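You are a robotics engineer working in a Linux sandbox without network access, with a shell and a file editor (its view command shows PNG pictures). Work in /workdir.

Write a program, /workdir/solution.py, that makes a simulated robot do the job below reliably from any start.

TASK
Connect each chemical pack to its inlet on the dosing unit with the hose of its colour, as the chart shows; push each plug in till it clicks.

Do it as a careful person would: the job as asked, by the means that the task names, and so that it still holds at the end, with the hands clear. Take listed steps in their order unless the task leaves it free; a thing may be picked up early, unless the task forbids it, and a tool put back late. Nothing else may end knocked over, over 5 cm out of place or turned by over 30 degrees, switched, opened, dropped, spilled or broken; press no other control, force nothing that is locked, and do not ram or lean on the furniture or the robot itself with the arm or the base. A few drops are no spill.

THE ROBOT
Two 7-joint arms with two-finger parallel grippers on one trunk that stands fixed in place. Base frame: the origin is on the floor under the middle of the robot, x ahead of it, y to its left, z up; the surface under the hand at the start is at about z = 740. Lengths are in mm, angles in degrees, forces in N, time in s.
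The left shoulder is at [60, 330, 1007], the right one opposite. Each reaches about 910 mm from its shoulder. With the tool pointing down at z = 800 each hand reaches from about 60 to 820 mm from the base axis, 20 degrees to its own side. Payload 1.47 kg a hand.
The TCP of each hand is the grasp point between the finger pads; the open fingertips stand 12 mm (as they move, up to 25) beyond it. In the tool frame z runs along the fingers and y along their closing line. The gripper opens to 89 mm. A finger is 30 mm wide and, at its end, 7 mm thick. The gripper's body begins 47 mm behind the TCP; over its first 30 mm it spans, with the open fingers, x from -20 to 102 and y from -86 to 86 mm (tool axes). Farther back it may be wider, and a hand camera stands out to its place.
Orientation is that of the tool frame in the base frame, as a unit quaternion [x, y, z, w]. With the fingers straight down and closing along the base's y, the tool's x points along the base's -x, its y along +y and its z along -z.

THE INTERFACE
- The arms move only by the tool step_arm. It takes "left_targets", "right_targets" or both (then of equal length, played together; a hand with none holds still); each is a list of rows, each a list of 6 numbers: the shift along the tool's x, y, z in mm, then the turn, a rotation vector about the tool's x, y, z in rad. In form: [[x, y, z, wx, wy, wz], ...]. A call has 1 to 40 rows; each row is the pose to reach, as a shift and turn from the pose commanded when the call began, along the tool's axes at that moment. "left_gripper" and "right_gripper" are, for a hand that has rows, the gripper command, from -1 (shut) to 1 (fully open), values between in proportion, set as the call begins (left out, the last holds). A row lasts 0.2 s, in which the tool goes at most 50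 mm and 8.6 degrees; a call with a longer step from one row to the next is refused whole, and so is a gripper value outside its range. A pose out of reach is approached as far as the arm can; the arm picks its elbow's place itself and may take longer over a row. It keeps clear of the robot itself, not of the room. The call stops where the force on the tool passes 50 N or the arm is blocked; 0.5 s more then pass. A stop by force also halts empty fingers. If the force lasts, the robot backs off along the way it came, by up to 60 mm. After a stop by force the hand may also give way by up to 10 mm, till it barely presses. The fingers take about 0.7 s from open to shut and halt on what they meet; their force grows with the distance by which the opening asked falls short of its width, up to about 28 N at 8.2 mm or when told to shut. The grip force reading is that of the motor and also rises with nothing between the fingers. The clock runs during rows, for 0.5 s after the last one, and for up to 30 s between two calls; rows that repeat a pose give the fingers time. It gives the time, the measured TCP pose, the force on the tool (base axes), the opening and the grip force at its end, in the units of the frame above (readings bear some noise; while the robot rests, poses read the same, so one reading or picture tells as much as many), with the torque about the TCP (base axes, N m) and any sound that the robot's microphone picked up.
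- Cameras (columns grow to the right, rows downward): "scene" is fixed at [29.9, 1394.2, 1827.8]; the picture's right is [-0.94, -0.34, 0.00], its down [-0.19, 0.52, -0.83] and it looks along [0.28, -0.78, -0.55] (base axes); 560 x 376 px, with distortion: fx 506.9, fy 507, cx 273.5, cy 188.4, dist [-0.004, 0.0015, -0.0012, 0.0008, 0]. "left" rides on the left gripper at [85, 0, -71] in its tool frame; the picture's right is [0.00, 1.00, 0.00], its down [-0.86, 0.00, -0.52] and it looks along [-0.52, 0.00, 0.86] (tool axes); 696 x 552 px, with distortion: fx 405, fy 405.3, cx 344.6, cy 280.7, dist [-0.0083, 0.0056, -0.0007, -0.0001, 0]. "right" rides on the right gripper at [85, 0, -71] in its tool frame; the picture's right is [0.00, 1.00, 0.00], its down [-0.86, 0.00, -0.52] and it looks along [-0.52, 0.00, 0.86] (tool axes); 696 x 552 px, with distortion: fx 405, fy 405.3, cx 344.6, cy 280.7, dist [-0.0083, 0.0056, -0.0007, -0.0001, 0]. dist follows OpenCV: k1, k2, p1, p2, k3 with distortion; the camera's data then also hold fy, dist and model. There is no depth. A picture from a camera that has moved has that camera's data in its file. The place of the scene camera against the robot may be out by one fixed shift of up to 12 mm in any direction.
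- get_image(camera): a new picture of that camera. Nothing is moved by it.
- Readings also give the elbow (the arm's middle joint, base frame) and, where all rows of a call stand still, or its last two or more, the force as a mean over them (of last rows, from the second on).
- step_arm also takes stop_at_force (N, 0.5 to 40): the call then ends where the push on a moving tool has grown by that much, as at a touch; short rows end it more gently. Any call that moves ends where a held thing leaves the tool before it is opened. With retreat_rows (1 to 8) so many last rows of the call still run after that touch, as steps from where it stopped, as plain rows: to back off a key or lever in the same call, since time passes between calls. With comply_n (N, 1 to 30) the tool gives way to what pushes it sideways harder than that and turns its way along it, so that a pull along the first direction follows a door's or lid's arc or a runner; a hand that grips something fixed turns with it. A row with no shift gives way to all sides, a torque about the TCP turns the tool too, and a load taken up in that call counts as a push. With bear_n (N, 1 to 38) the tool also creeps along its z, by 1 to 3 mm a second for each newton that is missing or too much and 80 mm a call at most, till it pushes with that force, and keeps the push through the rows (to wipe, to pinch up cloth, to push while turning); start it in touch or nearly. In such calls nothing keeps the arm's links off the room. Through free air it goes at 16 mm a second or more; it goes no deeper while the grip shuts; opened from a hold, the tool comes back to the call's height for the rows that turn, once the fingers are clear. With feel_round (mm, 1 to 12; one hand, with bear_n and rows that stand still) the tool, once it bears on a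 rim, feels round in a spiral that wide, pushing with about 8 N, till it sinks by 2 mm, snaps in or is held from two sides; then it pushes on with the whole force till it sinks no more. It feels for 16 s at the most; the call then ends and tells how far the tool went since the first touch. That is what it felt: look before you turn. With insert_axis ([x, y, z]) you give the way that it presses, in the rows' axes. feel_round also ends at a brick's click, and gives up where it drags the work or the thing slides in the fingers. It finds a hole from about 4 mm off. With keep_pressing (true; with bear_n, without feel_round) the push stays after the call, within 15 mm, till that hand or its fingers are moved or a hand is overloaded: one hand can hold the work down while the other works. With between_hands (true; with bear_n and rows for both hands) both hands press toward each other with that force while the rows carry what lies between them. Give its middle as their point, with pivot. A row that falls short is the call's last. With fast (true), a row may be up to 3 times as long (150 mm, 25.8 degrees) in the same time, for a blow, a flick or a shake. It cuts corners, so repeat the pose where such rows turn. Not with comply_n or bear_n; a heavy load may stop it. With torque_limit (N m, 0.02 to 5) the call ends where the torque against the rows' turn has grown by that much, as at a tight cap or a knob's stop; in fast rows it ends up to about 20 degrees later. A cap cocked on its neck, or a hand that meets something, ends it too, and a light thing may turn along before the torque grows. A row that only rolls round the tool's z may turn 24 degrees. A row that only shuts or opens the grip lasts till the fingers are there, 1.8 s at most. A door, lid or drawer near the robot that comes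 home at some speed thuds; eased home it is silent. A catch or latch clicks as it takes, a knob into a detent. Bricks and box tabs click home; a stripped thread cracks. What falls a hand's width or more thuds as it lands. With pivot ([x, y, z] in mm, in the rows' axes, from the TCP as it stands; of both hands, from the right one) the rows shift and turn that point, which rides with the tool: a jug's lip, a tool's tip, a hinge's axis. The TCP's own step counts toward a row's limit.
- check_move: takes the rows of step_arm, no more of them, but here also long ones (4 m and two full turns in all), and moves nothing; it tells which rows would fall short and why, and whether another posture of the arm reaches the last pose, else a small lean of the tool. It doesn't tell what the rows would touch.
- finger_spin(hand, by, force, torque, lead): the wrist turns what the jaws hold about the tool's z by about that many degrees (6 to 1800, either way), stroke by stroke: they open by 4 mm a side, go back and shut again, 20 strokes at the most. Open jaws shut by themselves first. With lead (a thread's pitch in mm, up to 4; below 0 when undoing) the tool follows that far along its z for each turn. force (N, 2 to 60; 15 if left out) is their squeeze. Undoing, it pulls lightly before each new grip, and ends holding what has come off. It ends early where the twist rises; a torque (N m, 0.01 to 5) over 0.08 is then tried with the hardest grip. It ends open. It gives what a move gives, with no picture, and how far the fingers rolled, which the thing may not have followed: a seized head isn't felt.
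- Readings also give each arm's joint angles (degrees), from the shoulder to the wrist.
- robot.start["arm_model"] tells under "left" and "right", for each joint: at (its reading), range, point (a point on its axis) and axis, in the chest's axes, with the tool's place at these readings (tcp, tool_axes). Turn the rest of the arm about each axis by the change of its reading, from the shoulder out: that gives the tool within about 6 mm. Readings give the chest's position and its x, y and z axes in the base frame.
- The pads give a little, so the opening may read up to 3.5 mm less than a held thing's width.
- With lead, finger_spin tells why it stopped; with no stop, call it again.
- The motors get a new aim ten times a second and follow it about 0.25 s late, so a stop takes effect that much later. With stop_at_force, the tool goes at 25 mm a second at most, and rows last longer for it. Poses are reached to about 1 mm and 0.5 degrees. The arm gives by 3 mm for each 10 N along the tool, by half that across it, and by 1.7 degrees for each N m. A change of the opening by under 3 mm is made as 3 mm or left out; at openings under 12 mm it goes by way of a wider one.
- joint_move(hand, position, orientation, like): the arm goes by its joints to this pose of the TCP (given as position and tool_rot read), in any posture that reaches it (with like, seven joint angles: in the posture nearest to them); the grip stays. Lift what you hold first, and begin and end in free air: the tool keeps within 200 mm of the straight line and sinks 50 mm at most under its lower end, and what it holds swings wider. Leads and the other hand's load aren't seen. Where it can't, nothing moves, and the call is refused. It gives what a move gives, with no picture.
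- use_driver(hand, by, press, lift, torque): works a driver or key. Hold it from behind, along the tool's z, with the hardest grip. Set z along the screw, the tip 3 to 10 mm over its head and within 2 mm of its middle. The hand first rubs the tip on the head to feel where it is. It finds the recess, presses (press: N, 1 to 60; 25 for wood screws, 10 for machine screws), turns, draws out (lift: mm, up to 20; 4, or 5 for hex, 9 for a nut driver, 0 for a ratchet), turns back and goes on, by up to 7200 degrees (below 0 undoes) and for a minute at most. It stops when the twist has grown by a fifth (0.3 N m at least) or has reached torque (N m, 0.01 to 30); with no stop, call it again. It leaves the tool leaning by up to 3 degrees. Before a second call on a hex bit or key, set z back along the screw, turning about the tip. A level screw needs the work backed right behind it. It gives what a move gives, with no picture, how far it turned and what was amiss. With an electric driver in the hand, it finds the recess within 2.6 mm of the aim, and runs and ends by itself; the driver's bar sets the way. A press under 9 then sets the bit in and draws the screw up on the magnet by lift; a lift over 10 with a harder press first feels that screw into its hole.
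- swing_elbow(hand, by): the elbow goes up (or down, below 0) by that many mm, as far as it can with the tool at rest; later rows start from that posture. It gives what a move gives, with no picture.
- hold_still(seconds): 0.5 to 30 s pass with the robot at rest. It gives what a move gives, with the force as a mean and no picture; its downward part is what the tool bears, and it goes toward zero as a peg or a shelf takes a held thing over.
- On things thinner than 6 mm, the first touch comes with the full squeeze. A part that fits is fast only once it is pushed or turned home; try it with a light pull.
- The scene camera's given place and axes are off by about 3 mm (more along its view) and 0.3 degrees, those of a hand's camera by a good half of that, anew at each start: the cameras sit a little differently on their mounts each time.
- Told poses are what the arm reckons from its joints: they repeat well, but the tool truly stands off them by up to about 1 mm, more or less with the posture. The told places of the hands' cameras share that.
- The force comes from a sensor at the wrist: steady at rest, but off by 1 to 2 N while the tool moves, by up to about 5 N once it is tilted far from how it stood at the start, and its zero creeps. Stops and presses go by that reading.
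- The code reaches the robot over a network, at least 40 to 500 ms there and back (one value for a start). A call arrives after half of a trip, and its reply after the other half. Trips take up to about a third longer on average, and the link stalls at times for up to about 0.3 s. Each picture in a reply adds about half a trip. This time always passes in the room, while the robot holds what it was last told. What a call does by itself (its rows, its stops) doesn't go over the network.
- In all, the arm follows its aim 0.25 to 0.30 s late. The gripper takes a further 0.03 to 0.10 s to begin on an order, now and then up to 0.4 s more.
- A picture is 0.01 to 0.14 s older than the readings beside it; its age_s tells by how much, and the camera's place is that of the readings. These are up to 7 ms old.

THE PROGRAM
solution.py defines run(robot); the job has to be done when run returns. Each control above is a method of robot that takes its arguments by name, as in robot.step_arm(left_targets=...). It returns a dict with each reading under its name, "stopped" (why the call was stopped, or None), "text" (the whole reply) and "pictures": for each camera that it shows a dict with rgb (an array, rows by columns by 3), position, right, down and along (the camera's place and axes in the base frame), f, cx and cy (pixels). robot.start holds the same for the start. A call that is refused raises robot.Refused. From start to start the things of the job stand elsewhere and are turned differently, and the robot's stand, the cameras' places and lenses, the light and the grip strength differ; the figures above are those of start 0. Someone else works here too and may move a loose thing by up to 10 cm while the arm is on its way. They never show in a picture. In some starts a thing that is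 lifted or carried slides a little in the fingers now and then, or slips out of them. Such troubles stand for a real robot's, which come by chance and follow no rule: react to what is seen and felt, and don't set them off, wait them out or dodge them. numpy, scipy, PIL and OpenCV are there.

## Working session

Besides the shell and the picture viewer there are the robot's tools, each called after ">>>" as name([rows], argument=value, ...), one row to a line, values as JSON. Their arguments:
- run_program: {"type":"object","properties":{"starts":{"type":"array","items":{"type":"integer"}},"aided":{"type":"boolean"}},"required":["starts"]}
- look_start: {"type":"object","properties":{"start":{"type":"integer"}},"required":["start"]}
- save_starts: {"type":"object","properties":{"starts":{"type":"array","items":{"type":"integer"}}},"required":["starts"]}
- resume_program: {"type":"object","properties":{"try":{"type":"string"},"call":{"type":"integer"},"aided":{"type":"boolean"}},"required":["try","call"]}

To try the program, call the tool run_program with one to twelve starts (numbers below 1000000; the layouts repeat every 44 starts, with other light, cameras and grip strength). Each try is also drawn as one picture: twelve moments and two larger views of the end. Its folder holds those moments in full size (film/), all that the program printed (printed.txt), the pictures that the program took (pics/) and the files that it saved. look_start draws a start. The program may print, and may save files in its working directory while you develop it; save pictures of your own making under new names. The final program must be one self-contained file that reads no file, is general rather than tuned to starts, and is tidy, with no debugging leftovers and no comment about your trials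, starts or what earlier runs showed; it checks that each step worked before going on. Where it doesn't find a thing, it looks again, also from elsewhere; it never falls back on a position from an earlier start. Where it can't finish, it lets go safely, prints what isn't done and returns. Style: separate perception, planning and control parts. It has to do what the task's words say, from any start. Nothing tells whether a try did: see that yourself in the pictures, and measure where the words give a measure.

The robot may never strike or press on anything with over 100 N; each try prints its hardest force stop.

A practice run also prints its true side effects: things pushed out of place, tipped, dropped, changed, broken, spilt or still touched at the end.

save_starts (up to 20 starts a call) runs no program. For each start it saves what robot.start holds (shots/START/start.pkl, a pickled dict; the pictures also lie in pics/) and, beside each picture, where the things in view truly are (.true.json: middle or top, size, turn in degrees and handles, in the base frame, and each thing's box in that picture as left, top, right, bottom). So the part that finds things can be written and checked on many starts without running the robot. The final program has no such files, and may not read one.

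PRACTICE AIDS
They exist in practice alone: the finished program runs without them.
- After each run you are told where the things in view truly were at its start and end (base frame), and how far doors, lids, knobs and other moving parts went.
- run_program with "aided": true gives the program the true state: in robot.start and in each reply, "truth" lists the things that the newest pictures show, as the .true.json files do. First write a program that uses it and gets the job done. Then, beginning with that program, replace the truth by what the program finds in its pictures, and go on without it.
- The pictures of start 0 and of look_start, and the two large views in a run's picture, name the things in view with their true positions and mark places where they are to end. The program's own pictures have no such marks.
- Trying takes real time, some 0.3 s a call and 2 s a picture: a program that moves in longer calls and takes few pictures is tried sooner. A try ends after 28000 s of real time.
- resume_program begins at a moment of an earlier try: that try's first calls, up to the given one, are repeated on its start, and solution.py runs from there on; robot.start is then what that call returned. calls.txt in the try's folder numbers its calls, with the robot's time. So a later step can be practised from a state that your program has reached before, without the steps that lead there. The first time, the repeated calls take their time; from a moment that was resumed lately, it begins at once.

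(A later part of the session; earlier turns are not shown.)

View /tmp/m.png

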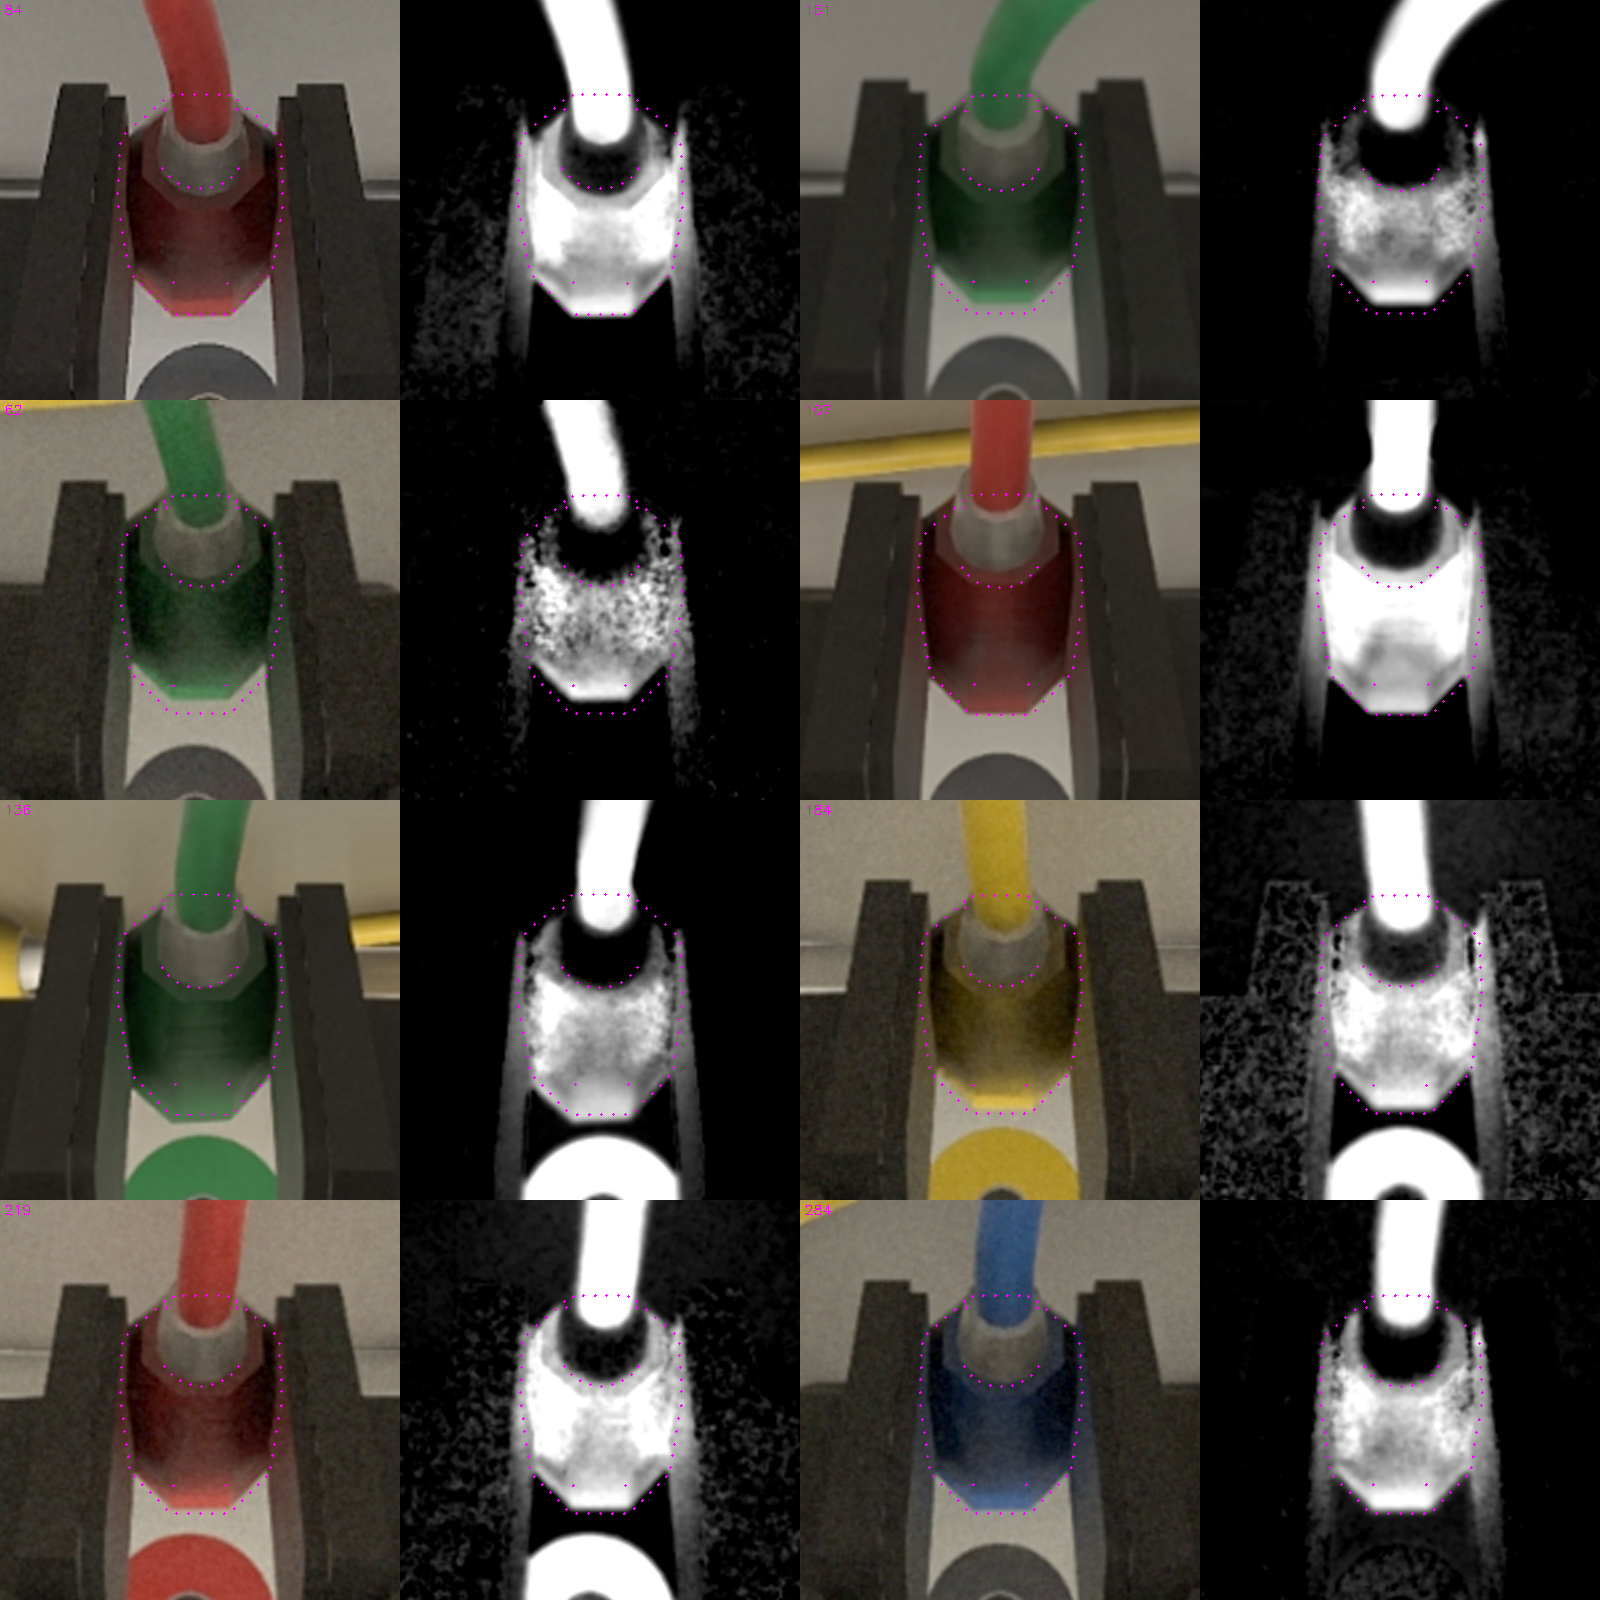

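```bash
cd /workdir; ls; wc -l src/*.py; cat src/a_common.py
```

```text
__pycache__
build.sh
dev
pics
runs
shots
solution.py
src
start0
  116 src/a_common.py
  466 src/b_perception.py
  279 src/c_planning.py
  132 src/d_control.py
  466 src/e_job.py
 1459 total
"""Connect each chemical pack to its inlet on the dosing unit with the hose of its colour.

Parts: facts and geometry, perception, planning, control, and the job that ties them together.
Lengths are in mm, angles in degrees and forces in N.
"""
import itertools
from contextlib import suppress
from dataclasses import dataclass
from functools import cached_property, lru_cache

import cv2
import numpy as np
from scipy import ndimage
from scipy.optimize import least_squares, linear_sum_assignment
from scipy.sparse.csgraph import minimum_spanning_tree, shortest_path
from scipy.spatial.transform import Rotation

# ======================================================================================
# Facts and geometry
# ======================================================================================

HANDS = {"left": 1.0, "right": -1.0}            # the side of the robot that each arm is on
UP = np.array([0.0, 0.0, 1.0])
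FINGERS_DOWN = np.diag([-1.0, 1.0, -1.0])
TABLE = 740.0

# Hue and saturation of the hoses, their plugs and the discs on the packs.
COLOURS = {"red": (0.0, 0.56), "yellow": (49.0, 0.60), "green": (139.0, 0.42), "blue": (221.0, 0.52)}

# A plug, along its axis from the middle of its eight-sided barrel.
BARREL_R, BARREL_HALF, TAPER, TAPER_R = 9.0, 14.0, 5.0, 6.5
SPIGOT, COLLAR, COLLAR_R, HOSE_R, HOSE_LENGTH = 14.0, 8.0, 4.6, 3.2, 540.0
TIP = np.array([BARREL_HALF + SPIGOT, 0.0, 0.0])

# The station: the discs round the sockets, and what stands out from its front.
PACK_DISC_R, INLET_DISC_R, HOLE_R = 16.0, 14.0, 4.3
PACK_HALF_WIDTH, STATION_HEIGHT, STATION_DEPTH, CHART_BEHIND = 62.0, 192.0, 175.0, 135.0
RAIL_OUT, RAIL_HEIGHT, PUMP_OUT, PUMP_R, PUMP_HEIGHT = 13.0, 14.0, 15.0, 23.0, 123.0

# The gripper, in the tool frame.
FULL_OPENING, PAD_HALF, PAD_THICK, FINGER_END = 89.0, 15.0, 7.0, 25.5


class Trouble(Exception):
    """A step did not work; the hand is to be made safe and the step planned anew."""


class Moved(Exception):
    """A plug is not where it was seen; the step is to be planned anew."""


def unit(v):
    v = np.asarray(v, float)
    return v / np.linalg.norm(v, axis=-1, keepdims=True)


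def turn(axis, degrees):
    return Rotation.from_rotvec(np.radians(degrees) * np.asarray(axis, float)).as_matrix()


def heading(v):
    return float(np.degrees(np.arctan2(v[1], v[0])))


def wrap(degrees):
    return (degrees + 180.0) % 360.0 - 180.0


def axis_frame(yaw, pitch=0.0, roll=0.0):
    """A frame whose x has this heading and rises by pitch; roll turns it about that x."""
    return turn(UP, yaw) @ turn([0, 1, 0], -pitch) @ turn([1, 0, 0], roll)


def tool_axes(yaw, tilt, roll=0.0):
    """Fingers down, then tilted towards the heading, with the camera trailing."""
    return axis_frame(yaw, 0.0, roll) @ axis_frame(0.0, tilt) @ FINGERS_DOWN


def tool_angles(axes):
    """The yaw, tilt and roll that give these tool axes."""
    yaw, roll, pitch = Rotation.from_matrix(axes @ FINGERS_DOWN).as_euler("ZXY", degrees=True)
    return np.array([yaw, -pitch, roll])


@dataclass
class Pose:
    p: np.ndarray
    R: np.ndarray

    def apply(self, points):
        return np.asarray(points, float) @ self.R.T + self.p

    def local(self, points):
        return (np.asarray(points, float) - self.p) @ self.R

    def __matmul__(self, other):
        return Pose(self.apply(other.p), self.R @ other.R)

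    def inverse(self):
        return Pose(-self.p @ self.R, self.R.T)

    def shifted(self, by):
        return Pose(self.p + np.asarray(by, float), self.R)

    def slid(self, by):
        """Shifted along its own axes."""
        return Pose(self.apply(by), self.R)

    def gap(self, other):
        """Distance and angle to another pose."""
        angle = Rotation.from_matrix(self.R.T @ other.R).magnitude()
        return float(np.linalg.norm(other.p - self.p)), float(np.degrees(angle))

    def towards(self, other, share):
        spin = Rotation.from_matrix(self.R.T @ other.R).as_rotvec()
        return Pose(self.p + share * (other.p - self.p), self.R @ Rotation.from_rotvec(share * spin).as_matrix())
```

```bash
cd /workdir; cat src/b_perception.py
```

```text
# ======================================================================================
# Perception
# ======================================================================================

class Shot:
    """A picture with its camera; error is where that camera truly sits, in its told axes."""

    def __init__(self, picture, error=None):
        axes = np.column_stack([picture[key] for key in ("right", "down", "along")]).astype(float)
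        self.rgb = picture["rgb"]
        told = Pose(np.asarray(picture["position"], float), axes)
        self.camera = told @ error if error else told
        self.focal = np.array([picture["f"], picture.get("fy", picture["f"])], float)
        self.middle = np.array([picture["cx"], picture["cy"]], float)
        self.dist = np.asarray(picture.get("dist", np.zeros(5)), float)

    def _distorted(self, xy):
        k1, k2, p1, p2, k3 = self.dist
        x, y = xy[..., 0], xy[..., 1]
        r2 = x * x + y * y
        radial = 1 + r2 * (k1 + r2 * (k2 + r2 * k3))
        return np.stack([x * radial + 2 * p1 * x * y + p2 * (r2 + 2 * x * x),
                         y * radial + 2 * p2 * x * y + p1 * (r2 + 2 * y * y)], -1)

    def project(self, points):
        local = self.camera.local(points)
        xy = np.clip(local[..., :2] / np.maximum(local[..., 2:], 1e-3), -1.3, 1.3)
        return self._distorted(xy) * self.focal + self.middle

    def ray(self, pixel):
        seen = (np.asarray(pixel, float) - self.middle) / self.focal
        xy = seen
        for _ in range(3):
            xy = xy + seen - self._distorted(xy)
        return unit(self.camera.R @ np.r_[xy, 1.0])

    def pixel_size(self, point):
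        return float(self.camera.local(point)[2] / self.focal[0])

    def sample(self, image, points):
        return sample(image, self.project(points))

    @cached_property
    def balanced(self):
        rgb = cv2.GaussianBlur(self.rgb.astype(np.float32), (0, 0), 0.7)
        some = rgb[::4, ::4].reshape(-1, 3)
        top = some.max(1)
        plain = some[(top > 50) & (top < 245) & (some.min(1) > 0.6 * top)]
        if len(plain) > 100:
            rgb /= np.median(plain / plain.mean(1, keepdims=True), axis=0)
        return rgb

    @cached_property
    def whiteness(self):
        """The logarithm of the weakest channel: low on what is dark or coloured."""
        return np.log(self.balanced.min(2) + 12.0)

    @cached_property
    def colours(self):
        """For each colour, how fully each pixel shows it: 1 on it and 0 off it."""
        r, g, b = np.moveaxis(self.balanced, 2, 0)
        tint = ((r - (g + b) / 2) + 0.866j * (g - b)) / (self.balanced.max(2) + 10.0)
        fields = {}
        for name, (hue, saturation) in COLOURS.items():
            t = tint * np.exp(-1j * np.radians(hue)) / saturation
            off_hue = np.maximum(np.abs(t.imag) - 0.15 * t.real, 0.0)
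            fields[name] = np.clip(t.real - 1.6 * off_hue, 0.0, 1.0).astype(np.float32)
        return fields


def sample(image, pixels):
    """Values of an image at any pixel places; NaN outside it."""
    where = [pixels[..., 1], pixels[..., 0]]
    return ndimage.map_coordinates(image, where, order=1, cval=np.nan, output=np.float32)


def find_edges(image, pixels, normals, reach):
    """Along each normal, the offset in pixels at which the image falls most, and by how much."""
    steps = np.arange(-np.ceil(reach) - 2.0, np.ceil(reach) + 2.1, 0.5)
    profiles = sample(image, pixels[:, None] + steps[:, None] * normals[:, None])
    fall = np.nan_to_num(-ndimage.gaussian_filter1d(profiles, 1.8, axis=1, order=1, mode="nearest"))
    best = np.argmax((fall * np.exp(-0.25 * (steps / reach) ** 2))[:, 2:-2], axis=1) + 2
    before, peak, after = (fall[np.arange(len(best)), best + k] for k in (-1, 0, 1))
    between = np.clip(0.5 * (after - before) / np.maximum(2 * peak - before - after, 1e-6), -1, 1)
    return steps[best] + 0.5 * between, 6.0 * peak


def crossing(rays):
    """The point nearest to rays given as (origin, direction), and how far the worst one misses it."""
    origins, directions = (np.array(part) for part in zip(*rays))
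    across = np.eye(3) - directions[:, :, None] * directions[:, None, :]
    point = np.linalg.lstsq(across.sum(0), np.einsum("nij,nj->i", across, origins), rcond=None)[0]
    return point, float(np.linalg.norm(np.einsum("nij,nj->ni", across, point - origins), axis=1).max())


def grid(xs, ys, zs):
    """Points for all combinations of the values, without the axes that have only one."""
    return np.stack(np.meshgrid(xs, ys, zs, indexing="ij"), -1).squeeze().astype(float)


# --------------------------------------------------------------------------- the cameras

# Straight parts of the outline of a fully open finger in the tool frame: their two ends,
# and a direction that leads off the finger.
FINGER_OUTLINE = [((14.3, 47.8, 12.0), (14.3, 50.6, 12.0), (1, 0, 1)),
                  ((11.0, 44.4, 11.0), (-10.0, 44.4, 11.0), (0, -1, 0)),
                  ((-14.3, 44.4, 7.0), (-14.3, 44.4, -8.0), (0, -1, 0)),
                  ((15.0, 52.15, 9.0), (15.0, 52.15, 2.5), (0, 1, 0))]


def mount_pose(error):
    """A camera's error as a pose in its own axes, from three shifts and a roll."""
    return Pose(np.asarray(error[:3], float), turn(UP, error[3]))


def camera_error(shots, tool):
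    """How a hand's camera sits off its told place, from the outline of the open fingers; or None.

    The shots look at different backgrounds; tool is the hand's pose in the first one.
    """
    shot = shots[0]
    darkness = -np.max([s.balanced.mean(2) for s in shots], axis=0)
    points, normals = [], []
    for (start, end, off), side in itertools.product(FINGER_OUTLINE, ([1, 1, 1], [1, -1, 1])):
        line = tool.apply(np.linspace(start, end, 10) * side)
        a, b, outside = shot.project([line[0], line[-1], line[0] + tool.R @ np.multiply(off, side)])
        normal = unit([b[1] - a[1], a[0] - b[0]])
        points.append(line)
        normals.append(np.tile(normal * np.sign(normal @ (outside - a)), (len(line), 1)))
    points, normals = shot.camera.local(np.vstack(points)), np.vstack(normals)

    def pixels(error):
        return shot.project(shot.camera.apply(mount_pose(error).local(points)))

    error = np.zeros(4)
    for reach in (18.0, 6.0, 2.5):
        offsets, strength = find_edges(darkness, pixels(error), normals, reach)
        found = pixels(error) + offsets[:, None] * normals
        misses = lambda e: ((pixels(e) - found) * normals).sum(1) * (strength > 15.0)
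        error = least_squares(lambda e: np.r_[misses(e), e * [0.2, 0.2, 0.1, 3.0]], error, loss="soft_l1", f_scale=0.5).x
    fits = (strength > 15.0) & (np.abs(misses(error)) < 1.0)
    return mount_pose(error) if fits.mean() > 0.7 else None


# --------------------------------------------------------------------------- the station

def pack_disc_rays(shot):
    """Rays to the packs' sockets in a picture, by colour: each is a coloured ellipse with a dark middle."""
    rays = {}
    for colour, strength in shot.colours.items():
        outlines, _ = cv2.findContours((strength > 0.5).astype(np.uint8), cv2.RETR_EXTERNAL, cv2.CHAIN_APPROX_NONE)
        best = 0.08
        for outline in (o for o in outlines if len(o) > 30):
            middle, sizes, angle = cv2.fitEllipse(outline)
            if not 8 < min(sizes) < 200 or max(sizes) > 3.5 * min(sizes):
                continue
            to_round = turn(UP, angle)[:2, :2] / (np.array(sizes) / 2)
            misfit = np.std(np.linalg.norm((outline[:, 0] - middle) @ to_round, axis=1))
            bright = shot.balanced.max(2)
            ring = middle + 0.65 * unit([[1, 0], [0, 1], [-1, 0], [0, -1]]) @ np.linalg.inv(to_round)
            if misfit < best and sample(bright, np.array([middle]))[0] < 0.7 * sample(bright, ring).min():
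                best, rays[colour] = misfit, (shot.camera.p, shot.ray(middle))
    return rays


def locate_packs(shots):
    """The sockets of those packs that are seen from two places or more."""
    sightings = [pack_disc_rays(shot) for shot in shots]
    packs = {}
    for colour in COLOURS:
        rays = [seen[colour] for seen in sightings if colour in seen]
        for some in (c for n in range(len(rays), 1, -1) for c in itertools.combinations(rays, n)):
            point, miss = crossing(some)
            spread = min(a[1] @ b[1] for a, b in itertools.combinations(some, 2))
            if miss < 3.0 and spread < 0.99 and 25.0 < point[2] - TABLE < STATION_HEIGHT:
                packs[colour] = point
                break
    return packs


def station_frame(sockets):
    """A frame on the table under the middle of the station's front, its x leading into the sockets."""
    sockets = np.array(list(sockets))
    middle = sockets.mean(0)
    along = np.linalg.svd(sockets[:, :2] - middle[:2])[2][0]
    inward = np.array([along[1], -along[0]])
    return Pose(np.r_[middle[:2], TABLE], axis_frame(heading(inward * np.sign(inward @ middle[:2]))))


RING = np.array([[0.0, np.cos(a), np.sin(a)] for a in np.linspace(0, 2 * np.pi, 48, endpoint=False)])


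def socket_contrast(shot, face, places, radius):
    """How much each place of an upright face looks like a light-rimmed hole in a darker disc."""
    def rise(inner, outer):
        low, high = (shot.sample(shot.whiteness, face.apply(places[..., None, :] + r * RING[::2])) for r in (inner, outer))
        return np.clip(np.nan_to_num(high - low), -0.1, 0.35).mean(-1)

    return rise(radius - 1.6, radius + 1.6) + 0.5 * rise(HOLE_R - 1.5, HOLE_R + 0.4)


def find_socket(shot, face, radius, search):
    """Where a socket with a disc of this radius lies on an upright face, near that frame's origin; or None."""
    span = np.arange(-search, search + 0.1, 0.8)
    places = grid([0.0], span, span).reshape(-1, 3)
    fit = np.r_[places[np.argmax(socket_contrast(shot, face, places, radius))][1:], radius, HOLE_R]
    spokes = np.vstack([RING, RING[::2]])
    on_disc = np.arange(len(spokes)) < len(RING)

    def pixels(fit, extra=0.0):
        radii = np.where(on_disc, fit[2], fit[3]) + extra
        return shot.project(face.apply(np.r_[0.0, fit[:2]] + radii[:, None] * spokes))

    size = shot.pixel_size(face.p)
    for reach in (1.5, 0.8):
        normals = unit(pixels(fit, 1.0) - pixels(fit))
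        offsets, strength = find_edges(-shot.whiteness, pixels(fit), normals, reach / size)
        found, clear = pixels(fit) + offsets[:, None] * normals, strength > np.where(on_disc, 0.12, 0.06)
        misses = lambda f: size * ((pixels(f) - found) * normals).sum(1)
        fit = least_squares(lambda f: np.r_[misses(f) * clear, f[2:] - [radius, HOLE_R]], fit, loss="cauchy", f_scale=0.2).x
    good = clear & (np.abs(misses(fit)) < 0.2 + 0.5 * size)
    if good[on_disc].mean() + 0.5 * good[~on_disc].mean() < 0.62 or abs(fit[2] - radius) > 1.2:
        return None
    return face.apply(np.r_[0.0, fit[:2]])


def locate_inlets(shots, station, packs):
    """The inlets between the packs, at the height of the packs' sockets; right to left."""
    places = station.local(list(packs.values()))
    ys = np.arange(places[places[:, 1] < 0, 1].max() + PACK_HALF_WIDTH,
                   places[places[:, 1] > 0, 1].min() - PACK_HALF_WIDTH, 1.0)
    tried = grid([0.0], ys, places[:, 2].mean() + np.arange(-8.0, 8.1, 1.0))
    contrast = np.max([socket_contrast(shot, station, tried, INLET_DISC_R) for shot in shots], axis=0)
    inlets = []
    for _ in COLOURS:
        best = np.unravel_index(np.argmax(contrast), contrast.shape)
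        contrast[np.abs(ys - ys[best[0]]) < 2.5 * INLET_DISC_R] = -1.0
        found = locate_socket(shots, Pose(station.apply(tried[best]), station.R), INLET_DISC_R)
        if found is not None:
            inlets.append(found)
    return sorted(inlets, key=lambda point: station.local(point)[1])


def locate_socket(shots, guess, radius):
    """A socket's middle from all pictures that show its disc; on the guessed face if only one does."""
    seen = [(shot.camera.p, find_socket(shot, guess, radius, 6.0)) for shot in shots]
    seen = [(eye, point) for eye, point in seen if point is not None]
    if not seen:
        return None
    rays = [(eye, unit(point - eye)) for eye, point in seen]
    if min(a[1] @ b[1] for a in rays for b in rays) > 0.98:
        return np.mean([point for _, point in seen], axis=0)
    return crossing(rays)[0]


def upright_view(shot, image, face, ys, zs):
    """An upright face as one would read it: rows run down and columns to the right."""
    return shot.sample(image, face.apply(grid([0.0], ys[::-1], zs[::-1]))).T


def glyph(patch):
    """The one dark sign that lies wholly inside a patch, scaled to a standard height; or None."""
    if patch.size == 0 or np.isnan(patch).any():
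        return None
    paper, ink = np.percentile(patch, [80, 3])
    dark = np.clip((paper - patch) / max(paper - ink, 1e-3), 0, 1).astype(np.float32)
    _, _, boxes, _ = cv2.connectedComponentsWithStats((dark > 0.5).astype(np.uint8))
    inside = [(area, x, y, w, h) for x, y, w, h, area in boxes[1:]
              if x > 0 and y > 0 and x + w < patch.shape[1] and y + h < patch.shape[0] and h > 0.3 * patch.shape[0]]
    if not inside or paper - ink < 0.25:
        return None
    _, x, y, w, h = max(inside)
    side = max(w, h)
    square = np.zeros((h, side), np.float32)
    square[:, (side - w) // 2:(side - w) // 2 + w] = dark[y:y + h, x:x + w]
    sign = cv2.GaussianBlur(cv2.resize(square, (32, 32), interpolation=cv2.INTER_AREA), (0, 0), 1.2).ravel()
    return unit(sign - sign.mean())


def inlet_number(shots, inlet):
    """The look of the number over an inlet."""
    for shot in sorted(shots, key=lambda s: abs(inlet.local(s.camera.p)[1])):
        ys, zs = np.arange(-16.0, 16.0, 0.25), np.arange(INLET_DISC_R + 0.5, INLET_DISC_R + 32.0, 0.25)
        sign = glyph(upright_view(shot, shot.whiteness, inlet, ys, zs))
        if sign is not None:
            return sign
    return None


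def chart_numbers(shot, station):
    """For each colour, the look of the number that follows its bar on the chart."""
    face = station @ Pose(np.array([CHART_BEHIND, 0.0, 0.0]), np.eye(3))
    ys, zs = np.arange(-200.0, 200.0, 0.4), np.arange(STATION_HEIGHT, 460.0, 0.4)
    paper = upright_view(shot, shot.whiteness, face, ys, zs)
    signs = {}
    for colour, strength in shot.colours.items():
        mask = (upright_view(shot, strength, face, ys, zs) > 0.5).astype(np.uint8)
        _, _, boxes, _ = cv2.connectedComponentsWithStats(mask)
        for x, y, w, h, area in boxes[1:]:
            if area > 0.85 * w * h and 4 * h < w < 10 * h and h > 10:
                sign = glyph(paper[max(y - h, 0):y + 2 * h, x + w + h // 2:x + w + 5 * h])
                if sign is not None:
                    signs[colour] = sign
    return signs


def read_chart(chart, numbers):
    """Which inlet each colour goes to, as an index into numbers; None unless the match is clear."""
    if len(chart) < len(COLOURS) or len(numbers) < len(COLOURS) or any(n is None for n in numbers):
        return None
    likeness = np.array(list(chart.values())) @ np.array(numbers).T
    rows, columns = linear_sum_assignment(-likeness)
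    if likeness[rows, columns].min() < 0.6 or (likeness.argmax(1) == columns).sum() < len(COLOURS) - 1:
        return None
    return dict(zip(chart, columns))


# --------------------------------------------------------------------------- the plugs

OCTAGON = RING[3::6] / np.cos(np.pi / 8)
BARREL = np.vstack([OCTAGON * r + [x, 0.0, 0.0] for x, r in (
    (BARREL_HALF, BARREL_R), (TAPER - BARREL_HALF, BARREL_R), (-BARREL_HALF, TAPER_R))])

# How far a plug may be from a guess: along, across and up in mm; roll, pitch and yaw in degrees.
ROUGHLY_FLAT = (6.0, 6.0, 0.3, 1.0, 1.0, 10.0)
ON_THE_TABLE = (6.0, 6.0, 3.0, 6.0, 5.0, 10.0)
IN_THE_FINGERS = (1.0, 0.3, 1.0, 1.0, 5.0, 1.0)
IN_THE_SOCKET = (6.0, 1.0, 0.3, 10.0, 1.0, 2.0)


@dataclass
class Plug:
    """The pose has its origin in the middle of the barrel and its x towards the tip."""
    colour: str
    pose: Pose
    quality: float


def plug_outline(shot, pose):
    """Points of a plug where its colour ends in a picture, and the outward normals there."""
    pixels, size = shot.project(pose.apply(BARREL)), shot.pixel_size(pose.p)
    hull = cv2.convexHull(pixels.astype(np.float32), returnPoints=False).ravel()
    points, normals = [], []
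    for i, j in zip(hull, np.roll(hull, -1)):
        side = pixels[j] - pixels[i]
        count = int(round(np.linalg.norm(side) * size / 1.5))
        if count:
            normal = unit([side[1], -side[0]])
            points.extend(BARREL[i] + np.outer((np.arange(count) + 0.5) / count, BARREL[j] - BARREL[i]))
            normals.extend([normal * np.sign(normal @ (pixels[i] - pixels.mean(0)))] * count)
    eye = unit(pose.local(shot.camera.p))
    if eye[0] < -0.3:
        foot = np.array([-BARREL_HALF, 0.0, 0.0])
        arc = foot + COLLAR_R * RING[::2][RING[::2] @ unit(eye * [0, 1, 1]) > 0.45]
        points.extend(arc)
        normals.extend(unit(shot.project(pose.apply(foot)) - shot.project(pose.apply(arc))))
    return np.array(points).reshape(-1, 3), np.array(normals).reshape(-1, 2)


def fit_plug(shots, colour, guess, spread, reaches=(4.0, 2.5, 1.5, 1.0)):
    """Fit the barrel's outline to pictures; the quality is the share of it that is borne out.

    The seventh unknown is by how many pixels the colour fades out short of the true edge.
    """
    shots = [shot for shot in shots if shot.pixel_size(guess.p) > 0.1]
    change, quality = np.zeros(7), 0.0

    def posed(change):
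        return guess @ Pose(change[:3], axis_frame(change[5], change[4], change[3]))

    for reach in reaches if shots else ():
        pose, edges = posed(change), []
        for shot in shots:
            points, normals = plug_outline(shot, pose)
            if len(points):
                pixels, size = shot.project(pose.apply(points)), shot.pixel_size(pose.p)
                offsets, strength = find_edges(shot.colours[colour], pixels, normals, max(reach / size, 1.5))
                edges.append((shot, points, normals, pixels + offsets[:, None] * normals, strength > 0.2, size))
        if not edges:
            break
        clear = np.concatenate([edge[4] for edge in edges])

        def misses(change):
            pose = posed(change)
            return np.concatenate([(((shot.project(pose.apply(points)) - found) * normals).sum(1) - change[6]) * size
                                   for shot, points, normals, found, _, size in edges])

        def costs(change):
            m = misses(change) * clear / (0.3 * reach)
            return np.r_[0.6 * reach * np.sign(m) * np.sqrt(np.log1p(m * m)), change[:6] / spread, change[6] - 0.4]

        change = least_squares(costs, change, max_nfev=12).x
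        slack = 0.5 + 0.6 * max(edge[5] for edge in edges)
        quality = float(np.mean(clear & (np.abs(misses(change)) < slack)))
    return Plug(colour, posed(change), quality)


# Places round a plug, in its own frame, that show its colour (weight above 0) or do not.
PLUG_PATTERN = np.array(
    [(x, y, 1 / 28) for x in np.linspace(-10, 12, 7) for y in (-7.0, -2.5, 2.5, 7.0)]
    + [(x, y, -1 / 24) for x in np.linspace(-12, 12, 6) for y in (-13.0, 13.0)]
    + [(x, y, -1 / 12) for x in (-19.5, 19.5) for y in (-7.0, 0.0, 7.0)]
    + [(x, y, -np.sign(x) / 40) for x in (-31.0, -27.0, 27.0, 31.0) for y in (-1.5, 1.5)])


def find_plugs(shot, frame, xs, ys, colours=COLOURS):
    """The plugs that lie within a stretch of a frame on the table; xs and ys are 1 mm apart."""
    pixels = shot.project(frame.apply(grid(xs, ys, [BARREL_R])))
    maps = {name: np.nan_to_num(sample(strength, pixels)) for name, strength in shot.colours.items()}
    covered = np.max(list(maps.values()), axis=0) > 0.5
    disc = cv2.getStructuringElement(cv2.MORPH_ELLIPSE, (17, 17)).astype(np.float32)
    yaws = np.arange(0.0, 360.0, 7.5)
    patterns = np.array([PLUG_PATTERN[:, :2] @ turn(UP, yaw)[:2, :2].T for yaw in yaws])
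    nudges = grid(np.arange(-8.0, 8.1, 2.0), np.arange(-8.0, 8.1, 2.0), [0.0]).reshape(-1, 3)[:, :2]
    plugs = []
    for colour in colours:
        own = np.clip(2.0 * maps[colour] - 0.5, 0.0, 1.0)
        maybe = np.where(covered, np.maximum(own, 0.5), own).astype(np.float32)
        thick, surely = (cv2.filter2D(m, -1, disc / disc.sum()) for m in (maybe, own))
        thick = cv2.GaussianBlur(thick, (0, 0), 2.0)
        for peak in np.argwhere((thick == ndimage.maximum_filter(thick, 21)) & (thick > 0.62) & (surely > 0.45)):
            cells = peak + nudges[:, None, None] + patterns
            scores = np.nan_to_num(sample(maybe, cells[..., ::-1]), nan=0.3) @ PLUG_PATTERN[:, 2]
            n, k = np.unravel_index(np.argmax(scores), scores.shape)
            if scores[n, k] > 0.45:
                place = np.r_[peak + nudges[n] + [xs[0], ys[0]], BARREL_R]
                plugs.append(fit_plug([shot], colour, frame @ Pose(place, axis_frame(yaws[k])), ROUGHLY_FLAT))
    return [plug for plug in plugs if plug.quality > 0.45]


def distinct(plugs):
    """One plug for each that was seen more than once, the best seen first."""
    kept = []
    for plug in sorted(plugs, key=lambda p: -p.quality):
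        if all(k.colour != plug.colour or np.linalg.norm(k.pose.p - plug.pose.p) > 25.0 for k in kept):
            kept.append(plug)
    return kept


def shows(shots, points, colours=COLOURS):
    """Whether each point has one of the colours in every picture that takes it in."""
    pixels = [shot.project(points) for shot in shots]
    present = np.zeros(np.shape(points)[:-1], bool)
    for colour in colours:
        values = np.array([sample(shot.colours[colour], uv) for shot, uv in zip(shots, pixels)])
        present |= (values > 0.45).any(0) & ~(values <= 0.45).any(0)
    return present


def hose_stretches(shot, frame, xs, ys, colour):
    """Poses along the straight, single stretches of a hose on the table, with x along the hose."""
    strength = np.nan_to_num(shot.sample(shot.colours[colour], frame.apply(grid(xs, ys, [HOSE_R]))))
    smooth = cv2.GaussianBlur(strength, (0, 0), 2.5)
    gx, gy = np.gradient(smooth)
    xx, xy, yy = (cv2.GaussianBlur(a * b, (0, 0), 7.0) for a, b in ((gx, gx), (gx, gy), (gy, gy)))
    straight = np.hypot(xx - yy, 2 * xy) > 0.85 * (xx + yy)
    thin = cv2.blur(strength, (19, 19)) < 0.52
    stretches = []
    for i, j in np.argwhere((smooth > 0.5) & (smooth >= ndimage.maximum_filter(smooth, 3) - 0.03) & straight & thin):
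        place = frame.apply([xs[i], ys[j], HOSE_R])
        if all(np.linalg.norm(place - other.p) > 10.0 for other in stretches):
            across = 0.5 * np.degrees(np.arctan2(2 * xy[i, j], xx[i, j] - yy[i, j]))
            stretches.append(Pose(place, frame.R @ axis_frame(across + 90.0)))
    return stretches
```

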